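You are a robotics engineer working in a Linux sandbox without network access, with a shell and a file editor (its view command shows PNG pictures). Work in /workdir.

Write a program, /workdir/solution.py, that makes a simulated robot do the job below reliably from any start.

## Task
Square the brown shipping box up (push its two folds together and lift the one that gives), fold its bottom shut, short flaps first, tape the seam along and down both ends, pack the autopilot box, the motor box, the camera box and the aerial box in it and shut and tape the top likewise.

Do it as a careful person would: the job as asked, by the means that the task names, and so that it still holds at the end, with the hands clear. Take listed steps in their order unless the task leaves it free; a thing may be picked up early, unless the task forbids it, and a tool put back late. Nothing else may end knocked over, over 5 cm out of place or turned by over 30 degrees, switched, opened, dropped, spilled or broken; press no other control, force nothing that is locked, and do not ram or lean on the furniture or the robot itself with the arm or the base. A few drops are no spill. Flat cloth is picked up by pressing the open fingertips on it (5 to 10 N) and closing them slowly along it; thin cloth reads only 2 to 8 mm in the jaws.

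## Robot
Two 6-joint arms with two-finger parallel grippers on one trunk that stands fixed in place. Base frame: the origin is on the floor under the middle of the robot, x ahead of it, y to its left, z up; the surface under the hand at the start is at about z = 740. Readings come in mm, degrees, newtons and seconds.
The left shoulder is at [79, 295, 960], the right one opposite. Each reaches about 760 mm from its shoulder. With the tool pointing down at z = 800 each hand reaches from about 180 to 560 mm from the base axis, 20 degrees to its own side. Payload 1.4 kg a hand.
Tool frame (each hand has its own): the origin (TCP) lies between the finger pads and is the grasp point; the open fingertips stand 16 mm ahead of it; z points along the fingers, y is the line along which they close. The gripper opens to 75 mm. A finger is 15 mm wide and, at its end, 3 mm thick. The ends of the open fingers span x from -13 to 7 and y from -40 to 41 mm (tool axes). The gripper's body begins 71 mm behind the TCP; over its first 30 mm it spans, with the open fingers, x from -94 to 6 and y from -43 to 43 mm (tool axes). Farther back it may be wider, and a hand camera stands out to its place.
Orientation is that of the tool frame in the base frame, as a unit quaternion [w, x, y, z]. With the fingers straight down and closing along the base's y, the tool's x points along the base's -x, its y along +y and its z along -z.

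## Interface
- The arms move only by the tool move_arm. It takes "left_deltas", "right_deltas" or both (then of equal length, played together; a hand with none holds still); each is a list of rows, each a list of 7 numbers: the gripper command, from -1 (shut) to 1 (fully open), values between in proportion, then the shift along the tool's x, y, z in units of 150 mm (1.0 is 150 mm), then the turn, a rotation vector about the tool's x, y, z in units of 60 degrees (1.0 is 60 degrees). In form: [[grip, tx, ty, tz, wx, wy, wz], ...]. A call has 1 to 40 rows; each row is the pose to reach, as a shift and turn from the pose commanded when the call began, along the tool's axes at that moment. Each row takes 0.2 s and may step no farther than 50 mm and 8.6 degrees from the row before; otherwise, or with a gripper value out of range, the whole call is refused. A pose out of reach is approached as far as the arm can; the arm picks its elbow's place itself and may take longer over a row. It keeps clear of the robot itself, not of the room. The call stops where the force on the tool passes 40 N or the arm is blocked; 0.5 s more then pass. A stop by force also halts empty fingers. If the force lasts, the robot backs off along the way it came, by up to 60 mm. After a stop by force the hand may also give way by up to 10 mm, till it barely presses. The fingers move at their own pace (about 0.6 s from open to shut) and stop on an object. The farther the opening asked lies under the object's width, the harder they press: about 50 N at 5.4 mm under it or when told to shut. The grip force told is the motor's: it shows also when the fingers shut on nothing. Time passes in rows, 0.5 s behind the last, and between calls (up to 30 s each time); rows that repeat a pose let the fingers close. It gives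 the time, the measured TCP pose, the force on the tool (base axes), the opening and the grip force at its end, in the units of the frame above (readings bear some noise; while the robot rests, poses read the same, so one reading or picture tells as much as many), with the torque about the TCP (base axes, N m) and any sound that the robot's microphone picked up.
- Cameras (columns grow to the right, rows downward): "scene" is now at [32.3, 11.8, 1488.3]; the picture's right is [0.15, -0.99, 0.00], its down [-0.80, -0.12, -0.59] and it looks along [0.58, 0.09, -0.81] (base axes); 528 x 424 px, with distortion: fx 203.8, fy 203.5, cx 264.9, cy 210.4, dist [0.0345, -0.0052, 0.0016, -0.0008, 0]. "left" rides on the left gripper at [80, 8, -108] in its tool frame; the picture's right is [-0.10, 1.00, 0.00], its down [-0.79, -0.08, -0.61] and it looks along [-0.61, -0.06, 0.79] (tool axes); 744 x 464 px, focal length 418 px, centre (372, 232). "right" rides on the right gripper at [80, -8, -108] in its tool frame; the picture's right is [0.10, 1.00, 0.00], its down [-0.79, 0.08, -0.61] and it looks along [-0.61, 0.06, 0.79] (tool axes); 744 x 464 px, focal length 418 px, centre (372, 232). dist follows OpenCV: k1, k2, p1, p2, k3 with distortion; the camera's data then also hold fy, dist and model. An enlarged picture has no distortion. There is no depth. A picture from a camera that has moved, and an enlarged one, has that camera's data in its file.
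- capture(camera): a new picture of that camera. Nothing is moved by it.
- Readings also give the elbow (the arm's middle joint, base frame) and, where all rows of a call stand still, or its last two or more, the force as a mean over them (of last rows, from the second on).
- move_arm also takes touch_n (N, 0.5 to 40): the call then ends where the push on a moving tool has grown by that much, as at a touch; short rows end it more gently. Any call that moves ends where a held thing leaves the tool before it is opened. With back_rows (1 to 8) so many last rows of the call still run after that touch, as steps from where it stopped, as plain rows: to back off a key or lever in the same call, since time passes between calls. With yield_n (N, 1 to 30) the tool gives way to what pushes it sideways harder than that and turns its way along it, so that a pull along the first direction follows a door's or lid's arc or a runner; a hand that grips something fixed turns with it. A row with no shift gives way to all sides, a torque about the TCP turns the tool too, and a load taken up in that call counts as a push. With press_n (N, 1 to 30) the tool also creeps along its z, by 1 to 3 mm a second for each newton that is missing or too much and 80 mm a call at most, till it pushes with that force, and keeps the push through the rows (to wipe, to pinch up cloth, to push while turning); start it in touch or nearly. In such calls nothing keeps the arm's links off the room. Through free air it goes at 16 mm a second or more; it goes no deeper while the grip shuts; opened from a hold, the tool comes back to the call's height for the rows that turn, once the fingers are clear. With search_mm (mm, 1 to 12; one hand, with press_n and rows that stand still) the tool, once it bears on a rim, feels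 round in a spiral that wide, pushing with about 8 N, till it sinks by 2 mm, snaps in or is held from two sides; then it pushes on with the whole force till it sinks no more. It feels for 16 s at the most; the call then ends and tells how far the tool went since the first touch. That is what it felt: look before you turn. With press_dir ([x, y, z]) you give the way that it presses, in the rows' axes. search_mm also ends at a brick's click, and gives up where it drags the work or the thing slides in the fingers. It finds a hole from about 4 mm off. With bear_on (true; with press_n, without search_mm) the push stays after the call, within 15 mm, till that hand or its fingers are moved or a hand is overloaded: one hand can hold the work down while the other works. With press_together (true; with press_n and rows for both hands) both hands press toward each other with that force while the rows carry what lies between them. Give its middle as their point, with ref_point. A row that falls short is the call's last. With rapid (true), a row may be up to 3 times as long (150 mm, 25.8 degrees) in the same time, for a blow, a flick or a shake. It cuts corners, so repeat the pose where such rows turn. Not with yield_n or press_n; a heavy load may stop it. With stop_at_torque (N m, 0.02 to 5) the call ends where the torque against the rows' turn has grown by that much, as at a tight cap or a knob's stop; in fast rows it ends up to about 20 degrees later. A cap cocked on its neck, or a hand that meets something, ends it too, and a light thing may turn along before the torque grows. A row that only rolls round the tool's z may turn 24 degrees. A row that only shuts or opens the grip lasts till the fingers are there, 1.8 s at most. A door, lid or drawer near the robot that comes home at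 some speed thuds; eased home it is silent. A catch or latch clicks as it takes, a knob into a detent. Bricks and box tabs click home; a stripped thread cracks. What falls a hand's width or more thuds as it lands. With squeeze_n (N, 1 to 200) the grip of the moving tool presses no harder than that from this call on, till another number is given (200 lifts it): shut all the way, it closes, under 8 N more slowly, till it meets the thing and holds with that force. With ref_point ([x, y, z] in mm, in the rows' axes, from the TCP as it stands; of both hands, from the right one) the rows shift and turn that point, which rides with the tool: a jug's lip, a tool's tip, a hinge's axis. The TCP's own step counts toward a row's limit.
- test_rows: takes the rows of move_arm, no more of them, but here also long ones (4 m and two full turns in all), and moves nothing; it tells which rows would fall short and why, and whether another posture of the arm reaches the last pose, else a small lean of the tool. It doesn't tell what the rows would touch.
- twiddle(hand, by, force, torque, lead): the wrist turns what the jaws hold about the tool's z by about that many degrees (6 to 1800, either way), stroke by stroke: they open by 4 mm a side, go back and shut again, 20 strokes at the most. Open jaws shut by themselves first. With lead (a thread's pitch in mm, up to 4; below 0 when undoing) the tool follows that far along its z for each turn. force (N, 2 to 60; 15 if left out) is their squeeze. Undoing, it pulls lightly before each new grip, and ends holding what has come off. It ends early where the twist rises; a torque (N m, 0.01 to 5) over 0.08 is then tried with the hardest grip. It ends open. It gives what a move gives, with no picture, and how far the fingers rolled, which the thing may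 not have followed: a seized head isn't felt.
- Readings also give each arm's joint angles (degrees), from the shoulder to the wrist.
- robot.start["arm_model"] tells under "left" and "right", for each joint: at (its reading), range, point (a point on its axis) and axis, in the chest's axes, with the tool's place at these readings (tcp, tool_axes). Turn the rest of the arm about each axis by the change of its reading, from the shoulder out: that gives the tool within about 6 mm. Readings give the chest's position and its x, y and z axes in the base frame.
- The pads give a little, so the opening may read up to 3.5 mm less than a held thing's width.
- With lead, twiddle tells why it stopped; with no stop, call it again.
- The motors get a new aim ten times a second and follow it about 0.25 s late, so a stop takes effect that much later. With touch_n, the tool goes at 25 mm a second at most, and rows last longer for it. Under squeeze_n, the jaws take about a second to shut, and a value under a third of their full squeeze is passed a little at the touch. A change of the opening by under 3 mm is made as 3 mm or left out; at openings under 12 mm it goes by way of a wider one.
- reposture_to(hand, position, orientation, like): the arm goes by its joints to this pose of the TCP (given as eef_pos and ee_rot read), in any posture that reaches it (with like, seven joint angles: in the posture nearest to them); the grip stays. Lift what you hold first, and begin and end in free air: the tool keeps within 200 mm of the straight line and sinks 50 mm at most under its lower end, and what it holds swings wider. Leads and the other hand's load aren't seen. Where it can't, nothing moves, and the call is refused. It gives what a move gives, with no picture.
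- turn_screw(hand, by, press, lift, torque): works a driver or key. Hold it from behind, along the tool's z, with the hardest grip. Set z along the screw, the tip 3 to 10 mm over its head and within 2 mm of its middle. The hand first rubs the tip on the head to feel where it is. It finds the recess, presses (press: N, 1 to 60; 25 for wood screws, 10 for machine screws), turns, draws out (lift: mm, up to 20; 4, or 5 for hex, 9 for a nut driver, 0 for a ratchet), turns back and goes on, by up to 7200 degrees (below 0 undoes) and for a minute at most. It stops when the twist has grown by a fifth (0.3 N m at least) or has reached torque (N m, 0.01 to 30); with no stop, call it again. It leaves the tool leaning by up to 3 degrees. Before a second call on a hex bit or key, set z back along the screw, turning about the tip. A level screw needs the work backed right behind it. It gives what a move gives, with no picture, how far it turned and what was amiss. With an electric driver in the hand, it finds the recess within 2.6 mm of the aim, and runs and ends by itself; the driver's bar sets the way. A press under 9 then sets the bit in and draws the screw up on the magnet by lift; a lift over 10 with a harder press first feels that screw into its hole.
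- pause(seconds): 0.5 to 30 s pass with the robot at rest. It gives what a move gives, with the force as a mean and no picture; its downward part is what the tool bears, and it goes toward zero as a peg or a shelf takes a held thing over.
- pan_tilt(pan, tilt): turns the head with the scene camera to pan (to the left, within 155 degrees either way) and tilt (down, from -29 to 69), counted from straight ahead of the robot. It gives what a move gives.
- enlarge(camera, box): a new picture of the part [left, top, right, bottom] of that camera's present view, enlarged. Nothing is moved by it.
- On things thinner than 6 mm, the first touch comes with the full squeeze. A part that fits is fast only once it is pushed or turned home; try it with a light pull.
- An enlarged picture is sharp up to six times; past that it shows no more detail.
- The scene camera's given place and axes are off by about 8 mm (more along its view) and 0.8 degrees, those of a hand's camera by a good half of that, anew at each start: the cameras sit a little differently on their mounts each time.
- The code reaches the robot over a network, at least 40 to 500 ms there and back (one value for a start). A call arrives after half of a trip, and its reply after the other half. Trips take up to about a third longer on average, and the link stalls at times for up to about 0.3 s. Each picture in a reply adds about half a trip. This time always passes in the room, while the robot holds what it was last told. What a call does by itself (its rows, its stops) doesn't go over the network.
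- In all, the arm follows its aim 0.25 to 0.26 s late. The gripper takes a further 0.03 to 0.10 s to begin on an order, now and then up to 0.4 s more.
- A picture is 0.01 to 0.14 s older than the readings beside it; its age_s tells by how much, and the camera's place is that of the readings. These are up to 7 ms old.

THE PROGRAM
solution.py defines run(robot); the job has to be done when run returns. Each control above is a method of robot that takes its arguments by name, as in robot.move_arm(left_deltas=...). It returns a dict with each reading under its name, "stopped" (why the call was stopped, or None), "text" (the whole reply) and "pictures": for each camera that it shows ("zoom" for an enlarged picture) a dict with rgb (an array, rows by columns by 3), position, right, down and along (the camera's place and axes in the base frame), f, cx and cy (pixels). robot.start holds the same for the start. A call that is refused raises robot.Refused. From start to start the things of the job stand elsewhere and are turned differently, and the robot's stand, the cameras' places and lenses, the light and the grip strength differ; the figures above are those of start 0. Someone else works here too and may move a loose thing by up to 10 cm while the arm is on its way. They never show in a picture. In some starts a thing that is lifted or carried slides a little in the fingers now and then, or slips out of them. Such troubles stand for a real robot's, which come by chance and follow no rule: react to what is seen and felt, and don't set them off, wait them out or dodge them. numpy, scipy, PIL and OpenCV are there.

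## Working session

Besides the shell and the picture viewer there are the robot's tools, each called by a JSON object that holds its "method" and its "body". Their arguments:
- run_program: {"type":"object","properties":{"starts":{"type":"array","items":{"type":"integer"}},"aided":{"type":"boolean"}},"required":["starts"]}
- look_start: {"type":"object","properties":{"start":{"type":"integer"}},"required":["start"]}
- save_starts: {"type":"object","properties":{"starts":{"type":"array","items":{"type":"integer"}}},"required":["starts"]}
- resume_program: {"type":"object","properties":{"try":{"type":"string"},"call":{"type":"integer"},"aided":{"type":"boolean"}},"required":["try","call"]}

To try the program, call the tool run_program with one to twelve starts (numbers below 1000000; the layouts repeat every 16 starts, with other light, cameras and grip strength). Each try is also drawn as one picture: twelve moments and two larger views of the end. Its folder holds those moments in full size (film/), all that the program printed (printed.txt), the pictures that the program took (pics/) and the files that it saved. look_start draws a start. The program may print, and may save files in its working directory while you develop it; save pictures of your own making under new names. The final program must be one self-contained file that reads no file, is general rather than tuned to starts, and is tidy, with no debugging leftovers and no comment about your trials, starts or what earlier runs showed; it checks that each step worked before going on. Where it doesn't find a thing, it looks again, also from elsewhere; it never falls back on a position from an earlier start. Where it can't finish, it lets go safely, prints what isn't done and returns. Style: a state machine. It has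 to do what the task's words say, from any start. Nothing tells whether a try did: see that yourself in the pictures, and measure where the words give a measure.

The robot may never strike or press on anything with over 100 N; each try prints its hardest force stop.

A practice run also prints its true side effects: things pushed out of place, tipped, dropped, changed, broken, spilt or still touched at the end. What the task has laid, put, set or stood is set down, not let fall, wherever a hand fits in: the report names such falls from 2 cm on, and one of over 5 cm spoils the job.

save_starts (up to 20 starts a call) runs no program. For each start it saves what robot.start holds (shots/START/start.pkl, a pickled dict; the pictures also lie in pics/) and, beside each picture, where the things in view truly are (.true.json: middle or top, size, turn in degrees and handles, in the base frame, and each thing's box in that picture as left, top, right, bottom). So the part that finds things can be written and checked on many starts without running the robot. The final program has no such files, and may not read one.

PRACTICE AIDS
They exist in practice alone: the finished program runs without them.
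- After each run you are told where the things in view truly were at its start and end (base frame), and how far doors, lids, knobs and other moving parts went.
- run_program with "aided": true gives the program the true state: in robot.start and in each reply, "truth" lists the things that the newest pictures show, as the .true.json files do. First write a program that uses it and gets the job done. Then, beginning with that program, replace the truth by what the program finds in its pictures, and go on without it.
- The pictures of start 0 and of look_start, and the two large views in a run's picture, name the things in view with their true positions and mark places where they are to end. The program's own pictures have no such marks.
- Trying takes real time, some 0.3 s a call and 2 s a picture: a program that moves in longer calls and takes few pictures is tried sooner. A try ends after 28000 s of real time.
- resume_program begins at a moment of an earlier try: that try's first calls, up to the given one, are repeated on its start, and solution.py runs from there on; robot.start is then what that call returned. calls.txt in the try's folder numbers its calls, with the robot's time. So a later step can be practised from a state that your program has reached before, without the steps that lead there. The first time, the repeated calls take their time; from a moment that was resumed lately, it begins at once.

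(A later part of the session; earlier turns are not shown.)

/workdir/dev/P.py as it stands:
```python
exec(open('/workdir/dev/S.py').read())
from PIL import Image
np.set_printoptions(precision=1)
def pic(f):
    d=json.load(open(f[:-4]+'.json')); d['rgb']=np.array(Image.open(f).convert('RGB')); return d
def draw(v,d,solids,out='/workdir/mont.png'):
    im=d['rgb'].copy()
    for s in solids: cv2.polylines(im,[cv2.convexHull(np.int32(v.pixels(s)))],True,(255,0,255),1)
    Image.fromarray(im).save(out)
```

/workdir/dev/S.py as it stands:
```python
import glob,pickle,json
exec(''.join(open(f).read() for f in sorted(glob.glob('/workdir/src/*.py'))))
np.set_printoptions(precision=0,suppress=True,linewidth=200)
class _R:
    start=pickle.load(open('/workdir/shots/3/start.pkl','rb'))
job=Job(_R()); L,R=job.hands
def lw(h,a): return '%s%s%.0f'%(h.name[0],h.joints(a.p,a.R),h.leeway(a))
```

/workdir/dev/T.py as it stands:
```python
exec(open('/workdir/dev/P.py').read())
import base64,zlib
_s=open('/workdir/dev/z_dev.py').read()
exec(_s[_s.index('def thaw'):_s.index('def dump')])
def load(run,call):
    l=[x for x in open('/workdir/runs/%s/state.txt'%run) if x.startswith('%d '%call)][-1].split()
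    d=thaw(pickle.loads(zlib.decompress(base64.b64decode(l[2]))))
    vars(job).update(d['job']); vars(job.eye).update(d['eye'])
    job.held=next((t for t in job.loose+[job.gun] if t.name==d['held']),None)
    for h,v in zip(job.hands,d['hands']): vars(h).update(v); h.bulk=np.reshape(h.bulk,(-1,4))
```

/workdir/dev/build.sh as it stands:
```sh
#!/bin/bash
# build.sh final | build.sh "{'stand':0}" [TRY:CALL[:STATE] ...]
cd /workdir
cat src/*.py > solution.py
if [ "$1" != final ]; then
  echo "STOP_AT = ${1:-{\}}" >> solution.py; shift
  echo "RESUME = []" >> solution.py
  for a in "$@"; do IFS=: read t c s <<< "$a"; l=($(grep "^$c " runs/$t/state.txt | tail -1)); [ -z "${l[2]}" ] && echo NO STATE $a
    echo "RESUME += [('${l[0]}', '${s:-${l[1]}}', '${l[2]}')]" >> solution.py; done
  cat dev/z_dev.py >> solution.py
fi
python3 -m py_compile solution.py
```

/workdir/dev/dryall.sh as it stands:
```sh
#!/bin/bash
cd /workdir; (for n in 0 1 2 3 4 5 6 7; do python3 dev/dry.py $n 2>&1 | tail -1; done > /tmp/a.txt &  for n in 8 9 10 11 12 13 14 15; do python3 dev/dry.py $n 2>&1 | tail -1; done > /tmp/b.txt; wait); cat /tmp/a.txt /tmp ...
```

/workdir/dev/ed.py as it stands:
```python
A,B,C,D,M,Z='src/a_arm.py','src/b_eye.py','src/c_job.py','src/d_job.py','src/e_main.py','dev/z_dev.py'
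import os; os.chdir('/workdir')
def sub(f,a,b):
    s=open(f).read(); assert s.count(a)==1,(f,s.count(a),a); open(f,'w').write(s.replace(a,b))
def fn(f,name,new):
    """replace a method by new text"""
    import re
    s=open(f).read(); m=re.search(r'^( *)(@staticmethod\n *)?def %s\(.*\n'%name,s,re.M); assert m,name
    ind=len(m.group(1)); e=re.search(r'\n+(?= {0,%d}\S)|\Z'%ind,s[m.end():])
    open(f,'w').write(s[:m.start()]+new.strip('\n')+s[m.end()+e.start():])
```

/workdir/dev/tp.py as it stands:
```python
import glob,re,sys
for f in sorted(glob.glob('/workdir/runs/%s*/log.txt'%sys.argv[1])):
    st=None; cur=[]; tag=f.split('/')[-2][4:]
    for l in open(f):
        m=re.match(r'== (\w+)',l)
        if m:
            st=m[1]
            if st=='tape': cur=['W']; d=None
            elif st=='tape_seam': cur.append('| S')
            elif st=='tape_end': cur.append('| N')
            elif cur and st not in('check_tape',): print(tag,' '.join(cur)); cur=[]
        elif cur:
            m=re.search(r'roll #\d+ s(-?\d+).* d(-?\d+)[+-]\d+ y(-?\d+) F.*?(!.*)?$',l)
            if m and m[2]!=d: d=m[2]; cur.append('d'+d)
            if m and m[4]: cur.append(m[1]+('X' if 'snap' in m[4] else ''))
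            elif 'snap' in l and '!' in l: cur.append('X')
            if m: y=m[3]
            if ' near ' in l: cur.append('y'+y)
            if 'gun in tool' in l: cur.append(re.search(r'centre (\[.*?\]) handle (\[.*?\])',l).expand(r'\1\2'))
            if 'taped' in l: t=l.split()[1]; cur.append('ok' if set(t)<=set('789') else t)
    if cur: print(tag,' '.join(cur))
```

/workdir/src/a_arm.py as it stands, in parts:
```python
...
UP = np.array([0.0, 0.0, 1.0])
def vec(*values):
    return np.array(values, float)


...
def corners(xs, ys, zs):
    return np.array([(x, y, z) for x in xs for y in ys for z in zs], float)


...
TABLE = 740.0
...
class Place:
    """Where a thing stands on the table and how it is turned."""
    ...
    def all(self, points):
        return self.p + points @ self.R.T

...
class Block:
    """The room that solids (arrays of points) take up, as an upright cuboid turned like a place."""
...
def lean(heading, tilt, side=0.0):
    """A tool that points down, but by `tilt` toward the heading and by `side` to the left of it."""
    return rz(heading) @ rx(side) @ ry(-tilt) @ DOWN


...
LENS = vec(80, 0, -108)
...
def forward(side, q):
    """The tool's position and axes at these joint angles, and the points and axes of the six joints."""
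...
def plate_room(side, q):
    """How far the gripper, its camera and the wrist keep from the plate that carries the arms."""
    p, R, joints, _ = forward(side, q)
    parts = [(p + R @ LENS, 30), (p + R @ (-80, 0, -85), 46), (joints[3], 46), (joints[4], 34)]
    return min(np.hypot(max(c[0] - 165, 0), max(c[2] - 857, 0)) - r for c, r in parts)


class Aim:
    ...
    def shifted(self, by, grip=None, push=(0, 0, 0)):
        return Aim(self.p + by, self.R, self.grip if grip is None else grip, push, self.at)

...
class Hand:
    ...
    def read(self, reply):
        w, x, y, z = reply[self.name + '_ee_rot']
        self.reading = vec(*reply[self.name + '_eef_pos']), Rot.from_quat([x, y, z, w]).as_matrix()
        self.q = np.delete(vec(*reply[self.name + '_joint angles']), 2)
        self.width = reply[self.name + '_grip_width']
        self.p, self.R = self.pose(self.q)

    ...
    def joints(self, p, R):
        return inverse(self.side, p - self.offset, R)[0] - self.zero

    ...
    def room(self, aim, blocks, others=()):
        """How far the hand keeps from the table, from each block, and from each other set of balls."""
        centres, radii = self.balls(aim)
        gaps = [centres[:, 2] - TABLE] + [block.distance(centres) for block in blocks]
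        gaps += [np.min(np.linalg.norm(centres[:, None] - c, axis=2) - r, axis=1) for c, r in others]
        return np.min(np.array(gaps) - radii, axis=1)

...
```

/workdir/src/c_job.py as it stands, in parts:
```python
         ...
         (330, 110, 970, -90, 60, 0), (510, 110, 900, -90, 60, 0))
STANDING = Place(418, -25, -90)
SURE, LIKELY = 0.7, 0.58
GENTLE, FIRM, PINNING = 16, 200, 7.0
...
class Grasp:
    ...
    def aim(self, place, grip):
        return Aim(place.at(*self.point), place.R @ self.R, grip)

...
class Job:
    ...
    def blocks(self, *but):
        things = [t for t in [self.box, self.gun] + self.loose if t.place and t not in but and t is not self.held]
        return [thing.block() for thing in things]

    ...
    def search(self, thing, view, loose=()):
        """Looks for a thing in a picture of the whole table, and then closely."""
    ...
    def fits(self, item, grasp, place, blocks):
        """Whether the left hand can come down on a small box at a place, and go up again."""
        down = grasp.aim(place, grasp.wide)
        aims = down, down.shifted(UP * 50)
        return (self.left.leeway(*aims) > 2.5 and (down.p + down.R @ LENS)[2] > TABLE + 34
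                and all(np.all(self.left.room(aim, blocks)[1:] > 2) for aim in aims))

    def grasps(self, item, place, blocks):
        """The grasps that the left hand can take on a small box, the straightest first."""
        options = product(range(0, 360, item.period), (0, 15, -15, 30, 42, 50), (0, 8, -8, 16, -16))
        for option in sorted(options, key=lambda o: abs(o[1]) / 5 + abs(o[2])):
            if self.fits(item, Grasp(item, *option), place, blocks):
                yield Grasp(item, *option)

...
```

```bash
cd /workdir && cat > /tmp/a.py <<'E'
exec(open('dev/S.py').read())
o=pickle.load(open('runs/089_start1/probe.pkl','rb'))
c=Counter()
for x,y,turn,tilt,zs,t in o:
    m=re.findall(r'row (\d+): ([^;]*); short by ([\d.]+)',t)
    b=[k for k in m if 'body' in k[1]]
    rows=re.search(r'short: rows? ([^(]*)',t)
    c[m[0][1][:25] if m else 'ok']+=1
    if b:
        r=int(b[0][0]); z=(zs[r-2] if r>1 else 900)+float(b[0][2])*(r>2); Rm=lean(turn,tilt); p=vec(x+60*(r==1),y,z); q=L.joints(p,Rm); J=forward(1,q)[2]
        print(x,y,turn,tilt,'row',r,b[0][2],'z',z,q,'elb',J[2],'wr',J[3],'sw',J[4],'lens',p+Rm@LENS,'rack',p+Rm@(-80,0,-85),round(plate_room(1,q)))
print(c)
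E
python3 /tmp/a.py | sed 's/\. / /g; s/\.\]/]/g; s/  */ /g'
```

```text
215 -140 0 20 row 23 7.0 z 792.0 [ 72 49 77 48 109 71] elb [ 126 90 1132] wr [ 197 -132 1037] sw [ 199 -140 963] lens [ 103 -140 866] rack [ 261 -140 899] -21
215 -140 -90 20 row 14 6.0 z 836.0 [ 70 40 83 38 83 -19] elb [ 125 121 1162] wr [ 207 -102 1077] sw [ 215 -124 1007] lens [215 -28 910] rack [ 215 -186 943] 43
215 -140 180 0 row 16 5.0 z 825.0 [ 76 47 74 59 90 -104] elb [ 112 94 1140] wr [ 171 -140 1065] sw [ 171 -140 991] lens [ 295 -140 933] rack [ 135 -140 910] 7
215 -140 180 -20 row 12 8.0 z 848.0 [ 83 44 80 53 110 -98] elb [ 86 98 1150] wr [ 116 -137 1063] sw [ 117 -140 989] lens [ 253 -140 977] rack [ 111 -140 901] -2
215 -93 0 20 row 23 6.0 z 791.0 [ 70 40 94 39 109 69] elb [ 123 121 1162] wr [ 196 -85 1036] sw [199 -93 962] lens [103 -93 865] rack [261 -93 898] -22
215 -93 -90 0 row 15 8.0 z 833.0 [ 70 49 69 62 90 -20] elb [ 133 94 1134] wr [ 215 -137 1073] sw [ 215 -137 999] lens [215 -13 941] rack [ 215 -173 918] 33
215 -93 -90 20 row 14 6.0 z 836.0 [ 68 31 98 32 83 -21] elb [ 120 155 1186] wr [ 206 -56 1077] sw [ 215 -77 1007] lens [215 19 910] rack [ 215 -139 943] 43
215 -93 180 0 row 16 5.0 z 825.0 [ 74 37 91 52 90 -106] elb [ 109 128 1171] wr [ 171 -93 1065] sw [171 -93 991] lens [295 -93 933] rack [135 -93 910] 7
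215 -93 180 -20 row 12 8.0 z 848.0 [ 82 34 97 46 110 -99] elb [ 84 133 1178] wr [ 116 -89 1063] sw [117 -93 989] lens [253 -93 977] rack [111 -93 901] -2
215 30 0 20 row 23 6.0 z 791.0 [ 63 20 128 23 108 61] elb [ 110 204 1209] wr [ 194 41 1035] sw [199 30 962] lens [103 30 865] rack [261 30 898] -22
215 30 -90 0 row 15 8.0 z 833.0 [ 64 25 109 46 90 -26] elb [ 118 182 1199] wr [ 215 -14 1073] sw [215 -14 999] lens [215 110 941] rack [215 -50 918] 33
215 30 -90 20 row 14 6.0 z 836.0 [ 59 10 128 25 80 -30] elb [ 95 242 1220] wr [ 204 64 1078] sw [ 215 46 1007] lens [215 142 910] rack [215 -16 943] 43
215 30 -90 -20 row 11 3.0 z 848.0 [ 67 41 87 71 98 -22] elb [ 134 123 1160] wr [ 224 -90 1059] sw [215 -68 989] lens [215 68 977] rack [215 -74 901] 20
215 30 180 -20 row 12 8.0 z 848.0 [ 78 11 131 34 110 -103] elb [ 75 230 1219] wr [ 116 35 1063] sw [117 30 989] lens [253 30 977] rack [111 30 901] -2
240 -140 0 20 row 23 6.0 z 791.0 [ 70 51 74 48 109 68] elb [ 139 89 1126] wr [ 221 -131 1036] sw [ 224 -140 962] lens [ 128 -140 865] rack [ 286 -140 898] -22
240 -140 180 0 row 19 7.0 z 812.0 [ 73 50 72 58 90 -107] elb [ 125 89 1131] wr [ 196 -140 1052] sw [ 196 -140 978] lens [ 320 -140 920] rack [ 160 -140 897] -6
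240 -140 180 -20 row 12 3.0 z 843.0 [ 79 45 79 52 110 -101] elb [ 98 97 1147] wr [ 141 -135 1058] sw [ 142 -140 984] lens [ 278 -140 972] rack [ 136 -140 896] -7
240 -93 0 20 row 23 6.0 z 791.0 [ 67 42 91 39 108 66] elb [ 135 120 1158] wr [ 220 -84 1036] sw [224 -93 962] lens [128 -93 865] rack [286 -93 898] -22
240 -93 180 0 row 19 7.0 z 812.0 [ 71 40 90 50 90 -109] elb [ 122 121 1163] wr [ 196 -93 1052] sw [196 -93 978] lens [320 -93 920] rack [160 -93 897] -6
240 -93 180 -20 row 12 3.0 z 843.0 [ 78 35 96 44 110 -102] elb [ 95 131 1175] wr [ 141 -88 1058] sw [142 -93 984] lens [278 -93 972] rack [136 -93 896] -7
240 30 0 20 row 23 6.0 z 791.0 [ 59 21 125 23 107 57] elb [ 121 200 1206] wr [ 217 42 1035] sw [224 30 962] lens [128 30 865] rack [286 30 898] -22
240 30 180 -20 row 13 8.0 z 843.0 [ 73 13 130 31 109 -108] elb [ 83 224 1217] wr [ 140 37 1058] sw [142 30 984] lens [278 30 972] rack [136 30 896] -7
265 -140 0 20 row 23 6.0 z 791.0 [ 67 53 70 49 108 65] elb [ 151 88 1119] wr [ 245 -130 1036] sw [ 249 -140 962] lens [ 153 -140 865] rack [ 311 -140 898] -22
265 -140 180 -20 row 12 3.0 z 843.0 [ 76 46 78 51 109 -104] elb [ 109 97 1144] wr [ 165 -134 1058] sw [ 167 -140 984] lens [ 303 -140 972] rack [ 161 -140 896] -7
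265 -93 0 20 row 23 6.0 z 791.0 [ 64 43 88 40 108 63] elb [ 147 119 1152] wr [ 244 -83 1035] sw [249 -93 962] lens [153 -93 865] rack [311 -93 898] -22
265 -93 180 -20 row 12 3.0 z 843.0 [ 75 36 95 44 109 -106] elb [ 106 130 1173] wr [ 165 -86 1058] sw [167 -93 984] lens [303 -93 972] rack [161 -93 896] -7
265 30 0 20 row 23 6.0 z 791.0 [ 55 24 122 23 106 53] elb [ 132 197 1202] wr [ 241 42 1035] sw [249 30 962] lens [153 30 865] rack [311 30 898] -22
Counter({'the arm would meet the ro': 27, 'ok': 22, 'joint 4 at its end (1 is ': 8, 'joint 6 at its end (1 is ': 2, 'joint 4, 6 at its end (1 ': 1})
```

```bash
cd /workdir && cat > /tmp/a.py <<'E'
exec(open('dev/T.py').read())
load('087_start33',81)
it=[t for t in job.loose if t.name=='motor'][0]; it.misses=0
L,R=job.hands
PL=Block(Place(0,0,0),[corners((0,165),(-400,400),(TABLE,857))])
for g in islice(job.grasps(it,it.place,job.blocks(it)),8):
    a=g.aim(it.place,g.wide); q=L.joints(a.p,a.R); J=forward(1,q)[2]
    print(q,'z',np.round(a.R[:,2],2)*100,'x',a.R[:,0]*100,'lens',a.p+a.R@LENS,round(plate_room(1,q)),L.room(a,[PL]),L.room(a.shifted(UP*50),[PL]),a.p)
print(L.zero,L.offset)
E
python3 /tmp/a.py| sed 's/\. / /g; s/\.\]/]/g; s/  */ /g'; grep -n "^8[5-9] \|^90 " runs/087_start33/calls.txt | head -3; python3 - <<'E'
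import json,glob
f=sorted(glob.glob('/workdir/runs/087_start33/pics/*_left.json'))
for x in f[-7:-4]:
    d=json.load(open(x)); print(x[-13:],d['position'],d['along'])
E
```

```text
[ 70.5 53.9 73.1 47.7 89.7 -24.9] z [ 0 0 -100] x [10.5 99.5 0 ] lens [248.8 -15.2 878 ] 6 [14 -1.8] [64 5.1] [240.4 -94.7 770 ]
[58.8 60.2 65.2 58.5 77.8 52.4] z [-26 3 -97] x [-96.1 10.1 25.9] lens [191.4 -89.6 895 ] 8 [13.6 17.3] [63.6 62.9] [240.4 -94.7 770 ]
[ 67.9 41.9 94.7 24.8 82.7 -26.6] z [ -3 -26 -97] x [ 10.1 96.1 -25.9] lens [251.4 9.9 853.6] 15 [15.1 -0.2] [65.1 8.9] [240.4 -94.7 770 ]
[ 64.9 34.2 112.2 2 74.8 -27 ] z [ -5 -50 -87] x [ 9.1 86.1 -50 ] lens [253.3 27.9 823.5] 24 [16.8 1.6] [66.8 10 ] [240.4 -94.7 770 ]
[ 68 57.8 66.1 54.6 82.6 -27.6] z [-14 1 -99] x [10.5 99.5 0 ] lens [263.7 -16.7 876.9] 18 [8.6 6.3] [58.6 13 ] [240.4 -94.7 770 ]
[ 62.1 31.4 124 -17.5 67.9 -26 ] z [ -7 -67 -74] x [ 7.8 73.9 -66.9] lens [254.2 36.3 796.7] 28 [18.6 3.1] [68.6 10.9] [240.4 -94.7 770 ]
[ 60.2 31.8 130.6 -31.8 63.1 -24.3] z [ -8 -76 -64] x [ 6.7 63.9 -76.6] lens [254.4 38.7 778.1] 29 [9.1 4 ] [59.1 11.4] [240.4 -94.7 770 ]
[60.2 67.7 51.1 71.2 82.1 54.9] z [-24 16 -96] x [-96.4 6.5 25.6] lens [ 189.5 -106.9 893.8] 5 [ 8.2 15.2] [58.2 61.2] [240.4 -94.7 770 ]
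[ 0.2 0.1 0.2 5 0.3 -0.4] [22.1 0.1 -4.1]
85:85 130.0 s enlarge
86:86 130.5 s enlarge
87:87 136.7 s move_arm
123_left.json [244.8, 9.2, 876.9] [-0.1431, -0.9439, -0.2978]
139_left.json [246.2, 23.6, 834.8] [-0.1634, -0.9861, 0.0296]
150_left.json [249.0, 22.9, 835.9] [-0.1639, -0.9859, 0.0346]
```

```bash
cd /workdir && python3 - <<'E'
exec(open('/workdir/dev/ed.py').read())
sub(C,"STANDING = Place(418, -25, -90)\n","PLATE = Block(Place(0, 0, 0), [corners((0, 172), (-400, 400), (TABLE, 857))])\nSTANDING = Place(418, -25, -90)\n")
sub(C,"np.all(self.left.room(aim, blocks)[1:] > 2)","np.all(self.left.room(aim, blocks + [PLATE])[1:] > 2)")
E
dev/build.sh "{}" && Z=1 dev/dryall.sh | tr '\n' ';'; grep -B3 -A12 "== spread" runs/087_start41/log.txt | cut -c1-190 | head -20
```

```text
0 cpu10 t832 c4 d2 p7 finish ;1 cpu9 t842 c5 d3 p5 finish ;2 cpu10 t821 c5 d2 p5 finish ;3 cpu10 t819 c4 d2 p6 finish ;4 cpu9 t775 c3 d2 p5 finish ;5 cpu9 t795 c3 d2 p6 finish ;6 cpu9 t825 c5 d2 p5 finish ;7 cpu9 t821 c4 d2 p6 finish ;8 cpu9 t774 c2 d2 p6 finish ;9 cpu9 t825 c5 d2 p5 finish ;10 cpu9 t804 c4 d3 p5 finish ;11 cpu10 t825 c5 d2 p5 finish ;12 cpu9 t747 c2 d2 p5 finish ;13 cpu10 t831 c4 d2 p7 finish ;14 cpu10 t852 c5 d3 p6 finish ;15 cpu10 t813 c4 d2 p6 finish ; see #400 shipping ok [0.92] (395 14 -90) [177 90 90 90] err(-3 -5 1) leftW=88 left_b=90
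 taped 000000000000000000000000000000000000000000000000000
 inside -0.88730717
== spread #402 t718
 .withdraw:889 #403 t722 L[300 417 1001] e[-2 0 1] r0 F[2 0 1] w0 R[305 -414 1001] e[-2 1 2] r0 F[1 0 1] w0 
 see #404 shipping ok [0.91] (394 15 -89) [104 0 0 0] err(-4 -4 2) leftW=88 left_b=90
 .spread:1477 #405 t726 L[341 16 949] e[0 2 -2] r0 F[0 0 1] w0 R[448 16 951] e[0 0 0] r0 F[0 -1 1] w0 
 see #406 shipping NO [0.96] (394 15 -89) [104 0 0 0] err(-4 -4 2) back_b=90 front_b=90 front_t=5 leftW=88 right_b=90
 .spread:1478 #407 t729 L[315 14 903] e[3 0 3] r1 F[5 -1 1] w0 R[474 19 901] e[-3 3 0] r1 F[-8 -3 -1] w0 
 snap #409 spread back_b=90 back_t=-11 front_b=90 front_t=-9 leftW=88 right_b=90 {'centre': [468.0, 24.0, 792.0], 'yaw': -88.0, 'tilt': 90}
 .spread:1481 #410 t735 L[340 14 950] e[-1 0 -1] r1 F[-1 -1 -3] w0 R[448 16 948] e[0 0 -2] r0 F[0 -2 -2] w0 
== pack #410 t735
 .withdraw:889 #411 t740 L[157 504 977] e[-2 -1 1] r0 F[1 0 -2] w0 
 see #412 shipping ok [0.91] (387 18 -86) [104 0 -7 -7] err(-4 -4 2) back_b=90 front_b=90 leftW=88 right_b=90
 see #413 autopilot ok [0.83] (379 280 -89) err(1 10 0) 
 .pick:1147 #414 t744 L[379 309 798] e[0 -1 2] r0 F[-1 1 2] w75 
```

```bash
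cd /workdir && dev/build.sh "{'!':7}"
```

```text
(no output)
```

{"method": "run_program", "body": {"starts": [32,33,34,37,41,26], "aided": true}}

```text
start 32: the program ran to its end; ended at 985 s after 550 calls; force stops 0; side effects: none; picture: runs/090_start32/film.png
truly, at the start (base frame, mm): brown shipping box middle [480.0, -45.0, 742.0], turned -90.0 degrees; autopilot box middle [521.0, 154.0, 755.0], turned -159.0 degrees; brown shipping box inside top [435.0, -45.0, 818.0], turned -90.0 degrees; motor box middle [712.0, 251.0, 760.0], turned 121.0 degrees; camera box middle [673.0, 111.0, 757.0], turned 44.0 degrees; aerial box middle [602.0, 276.0, 755.0], turned -121.0 degrees; brown shipping box front bottom flap middle [391.0, -45.0, 742.0], turned to 0.0 degrees (shut 90.0, open 0.0); brown shipping box left bottom flap middle [395.0, -10.0, 748.0], turned to 0.0 degrees (shut 90.0, open 0.0); brown shipping box back bottom flap middle [391.0, -195.0, 751.0], turned to 0.0 degrees (shut 90.0, open 0.0); brown shipping box left wall middle [480.0, -10.0, 748.0], turned to 2.0 degrees (shut 90.0, open 0.0); brown shipping box right bottom flap middle [395.0, -230.0, 744.0], turned to -0.0 degrees (shut 90.0, open 0.0); brown shipping box back wall middle [480.0, -195.0, 751.0], turned to 178.0 degrees (shut 90.0, open 0.0); brown shipping box left top flap middle [565.0, -10.0, 748.0], turned to 0.0 degrees (shut 90.0, open 0.0); brown shipping box front top flap middle [569.0, -45.0, 742.0], turned to 0.0 degrees (shut 90.0, open 0.0); brown shipping box back top flap middle [569.0, -195.0, 751.0], turned to 0.0 degrees (shut 90.0, open 0.0)
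truly, at the end (base frame, mm): brown shipping box middle [472.0, 21.0, 792.0], turned -90.0 degrees; autopilot box middle [418.0, 76.0, 762.0], turned -87.0 degrees; camera box middle [356.0, 291.0, 772.0], turned -93.0 degrees; aerial box middle [602.0, 276.0, 755.0], turned -121.0 degrees; brown shipping box left wall middle [394.0, 130.0, 792.0], turned to 88.6 degrees (shut 90.0, open 0.0); brown shipping box left top flap middle [394.0, 130.0, 877.0], turned to -0.0 degrees (shut 90.0, open 0.0); brown shipping box left bottom flap middle [395.0, 92.0, 746.0], turned to 89.8 degrees (shut 90.0, open 0.0); brown shipping box back wall middle [318.0, 16.0, 792.0], turned to 91.4 degrees (shut 90.0, open 0.0); brown shipping box back top flap middle [318.0, 16.0, 881.0], turned to -0.9 degrees (shut 90.0, open 0.0); brown shipping box front bottom flap middle [434.0, 21.0, 742.0], turned to 90.1 degrees (shut 90.0, open 0.0); brown shipping box front top flap middle [473.0, 21.0, 881.0], turned to -1.4 degrees (shut 90.0, open 0.0); brown shipping box right bottom flap middle [395.0, -55.0, 746.0], turned to 89.8 degrees (shut 90.0, open 0.0); brown shipping box right wall middle [396.0, -93.0, 792.0], turned to 88.6 degrees (shut 90.0, open 0.0); brown shipping box right top flap middle [396.0, -93.0, 877.0], turned to 0.2 degrees (shut 90.0, open 0.0)
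truly, parts that move: brown shipping box front bottom flap turns from 90 (shut) to 0 (open) degrees: 0 at the start, -1.4 to 90.4 on the way, 90.1 at the end; brown shipping box left bottom flap turns from 90 (shut) to 0 (open) degrees: 0 at the start, -0.3 to 153.1 on the way, 89.8 at the end; brown shipping box back bottom flap turns from 90 (shut) to 0 (open) degrees: 0 at the start, 0 to 90.4 on the way, 90.1 at the end; brown shipping box left wall turns from 90 (shut) to 0 (open) degrees: 2 at the start, 2 to 135 on the way, 88.6 at the end; brown shipping box right bottom flap turns from 90 (shut) to 0 (open) degrees: -0 at the start, -0.1 to 152.5 on the way, 89.8 at the end; brown shipping box back wall turns from 90 (shut) to 0 (open) degrees: 178 at the start, 45 to 178 on the way, 91.4 at the end; brown shipping box left top flap turns from 90 (shut) to 0 (open) degrees: 0 at the start, 0 to 1.5 on the way, -0 at the end; brown shipping box front top flap turns from 90 (shut) to 0 (open) degrees: 0 at the start, -7.9 to 8.9 on the way, -1.4 at the end
pack: a move was stopped: stopped in row 5 (left hand): the held thing left the tool; the commanded pose is now the measured one
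pack: the camera box was missed
pack: the camera box was missed
pack: the camera box was missed
pack: the camera box was missed
pack: the camera box was missed
pack: the camera box was missed

start 33: the program ran to its end; ended at 1181 s after 702 calls; force stops 0; side effects: none; picture: runs/090_start33/film.png
truly, at the start (base frame, mm): brown shipping box middle [378.0, -268.0, 742.0], turned -1.0 degrees; autopilot box middle [307.0, 15.0, 755.0], turned -75.0 degrees; brown shipping box inside top [377.0, -313.0, 818.0], turned -1.0 degrees; motor box middle [243.0, -93.0, 760.0], turned -96.0 degrees; camera box middle [407.0, 35.0, 757.0], turned 126.0 degrees; aerial box middle [556.0, 53.0, 755.0], turned -120.0 degrees; brown shipping box left bottom flap middle [341.0, -353.0, 748.0], turned to 0.0 degrees (shut 90.0, open 0.0); brown shipping box front bottom flap middle [376.0, -357.0, 742.0], turned to 0.0 degrees (shut 90.0, open 0.0); brown shipping box left wall middle [343.0, -268.0, 748.0], turned to 2.0 degrees (shut 90.0, open 0.0); brown shipping box left top flap middle [344.0, -183.0, 748.0], turned to 0.0 degrees (shut 90.0, open 0.0); brown shipping box front top flap middle [379.0, -179.0, 742.0], turned to 0.0 degrees (shut 90.0, open 0.0); brown shipping box back bottom flap middle [526.0, -359.0, 751.0], turned to 0.0 degrees (shut 90.0, open 0.0); brown shipping box back wall middle [528.0, -270.0, 751.0], turned to 178.0 degrees (shut 90.0, open 0.0); brown shipping box back top flap middle [529.0, -182.0, 751.0], turned to 0.0 degrees (shut 90.0, open 0.0); red tape gun middle [420.0, -653.0, 769.0], turned -20.0 degrees
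truly, at the end (base frame, mm): brown shipping box middle [508.0, -53.0, 792.0], turned -39.0 degrees; brown shipping box inside top [460.0, -113.0, 748.0], turned -39.0 degrees; camera box middle [484.0, -177.0, 765.0], turned -38.0 degrees; aerial box middle [532.0, -113.0, 762.0], turned 145.0 degrees; red tape gun middle [419.0, -658.0, 769.0], turned -19.0 degrees
truly, parts that move: brown shipping box left bottom flap turns from 90 (shut) to 0 (open) degrees: 0 at the start, -0.3 to 155.2 on the way, 89.7 at the end; brown shipping box front bottom flap turns from 90 (shut) to 0 (open) degrees: 0 at the start, -1 to 90.4 on the way, 90 at the end; brown shipping box left wall turns from 90 (shut) to 0 (open) degrees: 2 at the start, 2 to 135 on the way, 90.3 at the end; brown shipping box left top flap turns from 90 (shut) to 0 (open) degrees: 0 at the start, -1.7 to 143.5 on the way, 90 at the end; brown shipping box front top flap turns from 90 (shut) to 0 (open) degrees: 0 at the start, -10.3 to 90.3 on the way, 90.3 at the end; brown shipping box back bottom flap turns from 90 (shut) to 0 (open) degrees: 0 at the start, 0 to 90.3 on the way, 90 at the end; brown shipping box back wall turns from 90 (shut) to 0 (open) degrees: 178 at the start, 45 to 178 on the way, 89.7 at the end; brown shipping box back top flap turns from 90 (shut) to 0 (open) degrees: 0 at the start, -10.6 to 90.3 on the way, 89.9 at the end

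start 34: the program ran to its end; ended at 1084 s after 706 calls; force stops 0; side effects: none; picture: runs/090_start34/film.png
truly, at the start (base frame, mm): brown shipping box middle [433.0, -257.0, 742.0], turned -90.0 degrees; autopilot box middle [479.0, 141.0, 755.0], turned -3.0 degrees; brown shipping box inside top [389.0, -258.0, 818.0], turned -90.0 degrees; motor box middle [324.0, 155.0, 760.0], turned 19.0 degrees; camera box middle [385.0, -77.0, 757.0], turned 33.0 degrees; aerial box middle [539.0, 46.0, 755.0], turned -146.0 degrees; brown shipping box front bottom flap middle [345.0, -258.0, 742.0], turned to 0.0 degrees (shut 90.0, open 0.0); brown shipping box left bottom flap middle [348.0, -223.0, 748.0], turned to 0.0 degrees (shut 90.0, open 0.0); brown shipping box back bottom flap middle [346.0, -408.0, 751.0], turned to 0.0 degrees (shut 90.0, open 0.0); brown shipping box left wall middle [433.0, -222.0, 748.0], turned to 2.0 degrees (shut 90.0, open 0.0); brown shipping box back wall middle [435.0, -407.0, 751.0], turned to 178.0 degrees (shut 90.0, open 0.0); brown shipping box left top flap middle [518.0, -221.0, 748.0], turned to 0.0 degrees (shut 90.0, open 0.0); brown shipping box front top flap middle [522.0, -257.0, 742.0], turned to 0.0 degrees (shut 90.0, open 0.0); brown shipping box back top flap middle [523.0, -406.0, 751.0], turned to 0.0 degrees (shut 90.0, open 0.0); red tape gun middle [458.0, -627.0, 769.0], turned 10.0 degrees; leaflet middle [741.0, -241.0, 873.0], turned -94.0 degrees
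truly, at the end (base frame, mm): brown shipping box middle [514.0, -60.0, 792.0], turned -38.0 degrees; brown shipping box inside top [466.0, -120.0, 748.0], turned -38.0 degrees; camera box middle [488.0, -193.0, 765.0], turned -29.0 degrees; aerial box middle [538.0, -119.0, 762.0], turned 143.0 degrees
truly, parts that move: brown shipping box front bottom flap turns from 90 (shut) to 0 (open) degrees: 0 at the start, -1.6 to 90.4 on the way, 90 at the end; brown shipping box left bottom flap turns from 90 (shut) to 0 (open) degrees: 0 at the start, -0.7 to 157 on the way, 89.7 at the end; brown shipping box back bottom flap turns from 90 (shut) to 0 (open) degrees: 0 at the start, -1.5 to 90.3 on the way, 90 at the end; brown shipping box left wall turns from 90 (shut) to 0 (open) degrees: 2 at the start, 2 to 135 on the way, 90.2 at the end; brown shipping box back wall turns from 90 (shut) to 0 (open) degrees: 178 at the start, 45 to 178 on the way, 89.8 at the end; brown shipping box left top flap turns from 90 (shut) to 0 (open) degrees: 0 at the start, 0 to 143.4 on the way, 90 at the end; brown shipping box front top flap turns from 90 (shut) to 0 (open) degrees: 0 at the start, -7.3 to 90.3 on the way, 90.3 at the end; brown shipping box back top flap turns from 90 (shut) to 0 (open) degrees: 0 at the start, -10.5 to 90.3 on the way, 89.9 at the end

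start 37: the program ran to its end; ended at 1134 s after 726 calls; force stops 0; side effects: none; picture: runs/090_start37/film.png
truly, at the start (base frame, mm): autopilot box middle [351.0, 182.0, 755.0], turned -93.0 degrees; brown shipping box inside top [321.0, -170.0, 818.0], turned -78.0 degrees; motor box middle [647.0, 125.0, 760.0], turned 15.0 degrees; camera box middle [528.0, 95.0, 757.0], turned -65.0 degrees; aerial box middle [477.0, 302.0, 755.0], turned -38.0 degrees; brown shipping box left wall middle [357.0, -126.0, 748.0], turned to 2.0 degrees (shut 90.0, open 0.0); brown shipping box left bottom flap middle [274.0, -144.0, 748.0], turned to 0.0 degrees (shut 90.0, open 0.0); brown shipping box front bottom flap middle [278.0, -179.0, 742.0], turned to 0.0 degrees (shut 90.0, open 0.0); brown shipping box left top flap middle [441.0, -109.0, 748.0], turned to 0.0 degrees (shut 90.0, open 0.0); brown shipping box front top flap middle [452.0, -142.0, 742.0], turned to 0.0 degrees (shut 90.0, open 0.0); brown shipping box back wall middle [396.0, -307.0, 751.0], turned to 178.0 degrees (shut 90.0, open 0.0); brown shipping box back bottom flap middle [309.0, -326.0, 751.0], turned to 0.0 degrees (shut 90.0, open 0.0); brown shipping box back top flap middle [483.0, -289.0, 751.0], turned to 0.0 degrees (shut 90.0, open 0.0); red tape gun middle [447.0, -536.0, 769.0], turned -1.0 degrees; leaflet middle [767.0, -231.0, 873.0], turned -103.0 degrees
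truly, at the end (base frame, mm): brown shipping box middle [511.0, -59.0, 792.0], turned -39.0 degrees; brown shipping box inside top [463.0, -119.0, 748.0], turned -39.0 degrees; camera box middle [498.0, -183.0, 765.0], turned -32.0 degrees; aerial box middle [538.0, -116.0, 762.0], turned -39.0 degrees; red tape gun middle [452.0, -543.0, 769.0], turned -1.0 degrees
truly, parts that move: brown shipping box left wall turns from 90 (shut) to 0 (open) degrees: 2 at the start, 2 to 135 on the way, 89.7 at the end; brown shipping box left bottom flap turns from 90 (shut) to 0 (open) degrees: 0 at the start, -2.1 to 155.7 on the way, 89.7 at the end; brown shipping box front bottom flap turns from 90 (shut) to 0 (open) degrees: 0 at the start, -0.9 to 90.4 on the way, 90 at the end; brown shipping box left top flap turns from 90 (shut) to 0 (open) degrees: 0 at the start, 0 to 139.7 on the way, 90 at the end; brown shipping box front top flap turns from 90 (shut) to 0 (open) degrees: 0 at the start, -7.8 to 90.3 on the way, 90.3 at the end; brown shipping box back wall turns from 90 (shut) to 0 (open) degrees: 178 at the start, 45 to 178 on the way, 90.3 at the end; brown shipping box back bottom flap turns from 90 (shut) to 0 (open) degrees: 0 at the start, 0 to 90.4 on the way, 90 at the end; brown shipping box back top flap turns from 90 (shut) to 0 (open) degrees: 0 at the start, -11.2 to 90.3 on the way, 89.9 at the end
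pack: the motor box was missed
pack: the motor box was missed

start 41: the program ran to its end; ended at 1308 s after 736 calls; force stops 0; side effects: none; picture: runs/090_start41/film.png
truly, at the start (base frame, mm): brown shipping box middle [439.0, -217.0, 742.0], turned -60.0 degrees; autopilot box middle [618.0, 56.0, 755.0], turned 27.0 degrees; brown shipping box inside top [400.0, -239.0, 818.0], turned -60.0 degrees; motor box middle [471.0, -26.0, 760.0], turned -90.0 degrees; camera box middle [331.0, 7.0, 757.0], turned -120.0 degrees; aerial box middle [367.0, 169.0, 755.0], turned 8.0 degrees; brown shipping box left bottom flap middle [348.0, -229.0, 748.0], turned to 0.0 degrees (shut 90.0, open 0.0); brown shipping box front bottom flap middle [362.0, -261.0, 742.0], turned to 0.0 degrees (shut 90.0, open 0.0); brown shipping box left wall middle [422.0, -187.0, 748.0], turned to 2.0 degrees (shut 90.0, open 0.0); brown shipping box back bottom flap middle [437.0, -391.0, 751.0], turned to 0.0 degrees (shut 90.0, open 0.0); brown shipping box back wall middle [514.0, -347.0, 751.0], turned to 178.0 degrees (shut 90.0, open 0.0); brown shipping box left top flap middle [495.0, -144.0, 748.0], turned to 0.0 degrees (shut 90.0, open 0.0); brown shipping box front top flap middle [516.0, -173.0, 742.0], turned to 0.0 degrees (shut 90.0, open 0.0); brown shipping box back top flap middle [591.0, -303.0, 751.0], turned to 0.0 degrees (shut 90.0, open 0.0); leaflet middle [759.0, -245.0, 873.0], turned -84.0 degrees
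truly, at the end (base frame, mm): brown shipping box middle [508.0, -60.0, 792.0], turned -39.0 degrees; brown shipping box inside top [459.0, -119.0, 748.0], turned -39.0 degrees; camera box middle [484.0, -185.0, 765.0], turned 143.0 degrees; aerial box middle [528.0, -119.0, 762.0], turned -33.0 degrees
truly, parts that move: brown shipping box left bottom flap turns from 90 (shut) to 0 (open) degrees: 0 at the start, -0.9 to 153.1 on the way, 89.7 at the end; brown shipping box front bottom flap turns from 90 (shut) to 0 (open) degrees: 0 at the start, -0.3 to 90.4 on the way, 90 at the end; brown shipping box left wall turns from 90 (shut) to 0 (open) degrees: 2 at the start, 2 to 135 on the way, 90.1 at the end; brown shipping box back bottom flap turns from 90 (shut) to 0 (open) degrees: 0 at the start, 0 to 90.5 on the way, 90 at the end; brown shipping box back wall turns from 90 (shut) to 0 (open) degrees: 178 at the start, 45 to 178 on the way, 89.9 at the end; brown shipping box left top flap turns from 90 (shut) to 0 (open) degrees: 0 at the start, 0 to 143.5 on the way, 90 at the end; brown shipping box front top flap turns from 90 (shut) to 0 (open) degrees: 0 at the start, -7.8 to 90.3 on the way, 90.3 at the end; brown shipping box back top flap turns from 90 (shut) to 0 (open) degrees: 0 at the start, -10.9 to 90.3 on the way, 89.9 at the end
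pack: the motor box is no longer where it was

start 26: the program ran to its end; ended at 1021 s after 706 calls; force stops 0; side effects: none; picture: runs/090_start26/film.png
truly, at the start (base frame, mm): autopilot box middle [303.0, 138.0, 755.0], turned -158.0 degrees; brown shipping box inside top [340.0, -159.0, 818.0], turned -5.0 degrees; motor box middle [379.0, 233.0, 760.0], turned -9.0 degrees; camera box middle [422.0, 124.0, 757.0], turned -176.0 degrees; aerial box middle [539.0, 126.0, 755.0], turned 7.0 degrees; brown shipping box left wall middle [309.0, -111.0, 748.0], turned to 2.0 degrees (shut 90.0, open 0.0); brown shipping box left bottom flap middle [301.0, -196.0, 748.0], turned to 0.0 degrees (shut 90.0, open 0.0); brown shipping box front bottom flap middle [336.0, -203.0, 742.0], turned to 0.0 degrees (shut 90.0, open 0.0); brown shipping box left top flap middle [317.0, -26.0, 748.0], turned to 0.0 degrees (shut 90.0, open 0.0); brown shipping box front top flap middle [352.0, -26.0, 742.0], turned to 0.0 degrees (shut 90.0, open 0.0); brown shipping box back wall middle [493.0, -128.0, 751.0], turned to 178.0 degrees (shut 90.0, open 0.0); brown shipping box back bottom flap middle [485.0, -217.0, 751.0], turned to 0.0 degrees (shut 90.0, open 0.0); brown shipping box back top flap middle [502.0, -40.0, 751.0], turned to 0.0 degrees (shut 90.0, open 0.0); brown shipping box right top flap middle [536.0, -47.0, 744.0], turned to -0.0 degrees (shut 90.0, open 0.0); red tape gun middle [414.0, -470.0, 769.0], turned -10.0 degrees
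truly, at the end (base frame, mm): brown shipping box middle [503.0, -48.0, 792.0], turned -36.0 degrees; brown shipping box inside top [458.0, -111.0, 748.0], turned -36.0 degrees; camera box middle [488.0, -178.0, 765.0], turned 148.0 degrees; aerial box middle [528.0, -104.0, 762.0], turned -27.0 degrees; red tape gun middle [420.0, -475.0, 769.0], turned -8.0 degrees
truly, parts that move: brown shipping box left wall turns from 90 (shut) to 0 (open) degrees: 2 at the start, 2 to 135 on the way, 90.3 at the end; brown shipping box left bottom flap turns from 90 (shut) to 0 (open) degrees: 0 at the start, -1 to 154.8 on the way, 89.7 at the end; brown shipping box front bottom flap turns from 90 (shut) to 0 (open) degrees: 0 at the start, -0.1 to 90.3 on the way, 90 at the end; brown shipping box left top flap turns from 90 (shut) to 0 (open) degrees: 0 at the start, 0 to 143.6 on the way, 90 at the end; brown shipping box front top flap turns from 90 (shut) to 0 (open) degrees: 0 at the start, -8.3 to 90.3 on the way, 90.3 at the end; brown shipping box back wall turns from 90 (shut) to 0 (open) degrees: 178 at the start, 45 to 178 on the way, 89.7 at the end; brown shipping box back bottom flap turns from 90 (shut) to 0 (open) degrees: 0 at the start, -1.4 to 90.4 on the way, 90 at the end; brown shipping box back top flap turns from 90 (shut) to 0 (open) degrees: 0 at the start, -10.5 to 90.3 on the way, 90 at the end
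```

```bash
cd /workdir; cp -r src bak/src_0200; python3 dev/tp.py 090 | cut -c1-175; sed -n '/== spread/,$p' runs/090_start37/log.txt | grep -B9 -A2 "missed" | cut -c1-150 | head -30; sed -n '/== spread/,$p' runs/090_start32/log.txt | grep -B6 -A14 "left the tool" | grep -v "^!!" | cut -c1-150 | head -24
```

```text
start26 W d-5 d3 d11 3 d22 12 38 | S -5 10 32 47 68 85 103 125 141 160 178 199 | N -3 25 y1 [49 11 0][-44 -10 -5] X ok
start26 W d-5 d3 d11 6 d22 35 | S -1 14 34 49 70 88 108 123 143 163 185 199 | N -3 6 y-7 [49 12 -2][-44 -8 -7] X ok
start32 W d-5 1 d2 11 | S 0 12 32 50 67 88 106 123 143 163 182 203 | N -3 5 23 y-1 [47 12 -2][-46 -8 0] X ok
start33 W d-5 -1 d2 11 32 | S 0 19 38 59 72 90 109 131 146 166 186 207 | N 0 4 23 y-5 [49 13 -3][-45 -5 0] X ok
start33 W d-5 d3 d11 0 d22 | S -3 14 30 49 71 87 106 127 144 167 184 200 | N 1 3 23 y-8 [48 15 1][-45 -3 -4] X ok
start34 W d-5 d3 d11 d-13 d19 d-21 9 d-32 34 | S 2 15 35 56 77 93 129 149 168 188 203 | N -1 10 29 y-4 [50 11 -15][-42 -6 1] X ok
start34 W d-5 d3 d11 6 d22 14 39 | S -4 33 49 70 86 108 124 147 165 184 205 | N -5 3 22 y-11 [57 12 1][-37 -4 -3] X ok
start37 W d-5 d3 7 d14 10 32 | S 1 17 35 55 73 90 109 129 151 168 186 203 | N 0 6 25 y-7 [52 12 -1][-41 -7 -7] X ok
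start37 W d-5 d3 d11 0 d22 10 36 | S 2 14 32 53 69 92 106 130 147 168 190 206 | N -1 5 26 y-12 [53 14 0][-40 -5 -6] X ok
start41 W d-5 d3 d11 5 d22 11 35 | S -1 18 35 56 73 93 111 126 146 165 186 201 | N -3 28 y-4 [48 11 1][-45 -6 -4] X ok
start41 W d-5 d3 d11 2 d22 9 30 | S 2 15 36 51 70 88 107 128 142 167 186 202 | N -1 6 26 y-9 [50 13 1][-44 -4 -5] X ok
== pack #402 t618
 .withdraw:892 #403 t624 L[153 517 981] e[-3 1 0] r0 F[1 1 0] w20 R[84 -525 975] e[-1 0 -1] r0 F[0 0 1] w0 
 see #404 shipping ok [0.78, 0.78] (398 18 -93) [104 0 0 0] err(-1 -1 1) 
 see #405 motor ok [0.96] (649 126 14) err(2 1 -1) 
 .pick:1152 #406 t631 L[653 115 808] e[-2 -1 -1] r0 F[-2 0 1] w75 
 hand #408 motor [0.94] vs scene (2 2 -3) err(4 2 -4)
 .pick:1155 #409 t633 L[654 117 759] e[-2 0 0] r0 F[-3 -1 1] w75 
 .pick:1158 #410 t636 L[654 116 756] e[-2 -1 -3] r0 F[-3 -1 2] w62 
 .pick:1160 #411 t638 L[652 117 802] e[-3 0 -7] r1 F[0 0 -2] w75 
!! Trouble the motor box was missed [('pack', 1832), ('shift', 1117), ('pick', 1161)]
== let_go #411 t638
 .relax:1880 #412 t640 L[650 116 802] e[-2 -1 0] r0 F[1 0 -2] w75 R[83 -523 974] e[0 1 -1] r0 F[0 -2 1] w0 
--
== pack #413 t641
 .withdraw:892 #414 t646 L[153 518 980] e[-2 2 -1] r0 F[2 2 2] w75 R[83 -522 975] e[-1 3 0] r0 F[-1 -1 0] w0 
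 see #415 shipping ok [0.78, 0.78] (397 17 -93) [104 0 0 0] err(-2 -2 1) 
 see #416 motor ok [0.96] (649 126 14) err(1 0 -1) 
 .pick:1152 #417 t653 L[658 112 813] e[3 -4 5] r0 F[-8 1 1] w75 
 hand #419 motor [0.9] vs scene (0 1 -10) err(1 0 -11)
 .pick:1155 #420 t656 L[649 120 754] e[-5 4 -4] r1 F[-3 0 0] w75 
 .pick:1158 #423 t660 L[655 116 758] e[1 0 0] r0 F[-4 0 0] w63 
 .pick:1160 #424 t662 L[655 117 812] e[1 1 3] r0 F[4 0 0] w75 
!! Trouble the motor box was missed [('pack', 1832), ('shift', 1117), ('pick', 1161)]
== let_go #424 t662
 .relax:1880 #425 t663 L[652 118 810] e[-3 1 -2] r0 F[4 0 -1] w75 R[83 -521 976] e[0 1 1] r0 F[0 -1 1] w0 
 see #451 camera ok [1.0] (349 371 -90) err(-2 6 0) 
 .pick:1152 #452 t800 L[348 384 800] e[-1 -2 -1] r0 F[0 0 1] w75 
 hand #454 camera [0.95] vs scene (0 0 0) err(-2 6 0)
 .pick:1155 #455 t803 L[350 384 750] e[1 -1 0] r0 F[-1 0 2] w75 
 .pick:1158 #456 t807 L[349 383 748] e[0 -2 -2] r0 F[1 1 2] w45 
 .pick:1164 #457 t808 L[351 383 802] e[2 -2 2] r0 F[1 0 -2] w45 
 .pack:1844 #458 t810 L[413 346 882] e[0 0 0] r0 F[-3 0 -1] w33 STOP stopped in row 5 (left hand): the held thing left the tool; the commanded pose is
== let_go #458 t810
 .relax:1880 #459 t812 L[413 346 882] e[0 0 0] r0 F[0 2 0] w0 R[85 -519 975] e[0 0 0] r0 F[1 0 0] w0 
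 .draw_back:1888 #460 t814 L[405 365 941] e[0 2 -2] r1 F[0 -1 -2] w0 
== pack #460 t814
 .withdraw:892 #461 t819 L[158 509 979] e[-1 -2 1] r0 F[2 3 2] w0 R[87 -522 974] e[1 0 -1] r1 F[0 2 0] w0 
 see #462 shipping ok [0.78, 0.78] (391 20 -88) [104 0 0 0] err(-4 0 2) 
 see #463 camera ok [0.89, 0.89] (394 425 -138) err(9 17 29) 
 .pick:1152 #464 t823 L[383 415 800] e[-1 0 0] r0 F[0 0 2] w75 
 hand #465 camera [0.79] vs scene (-3 -5 -7) err(6 11 22)
 .pick:1155 #466 t826 L[380 412 751] e[-1 -1 1] r0 F[0 -1 2] w75 
 .pick:1158 #467 t830 L[378 411 749] e[-3 -1 -2] r1 F[0 0 0] w34 
 .pick:1160 #468 t833 L[383 412 800] e[1 -1 0] r0 F[0 1 -1] w74 
== let_go #468 t833
```

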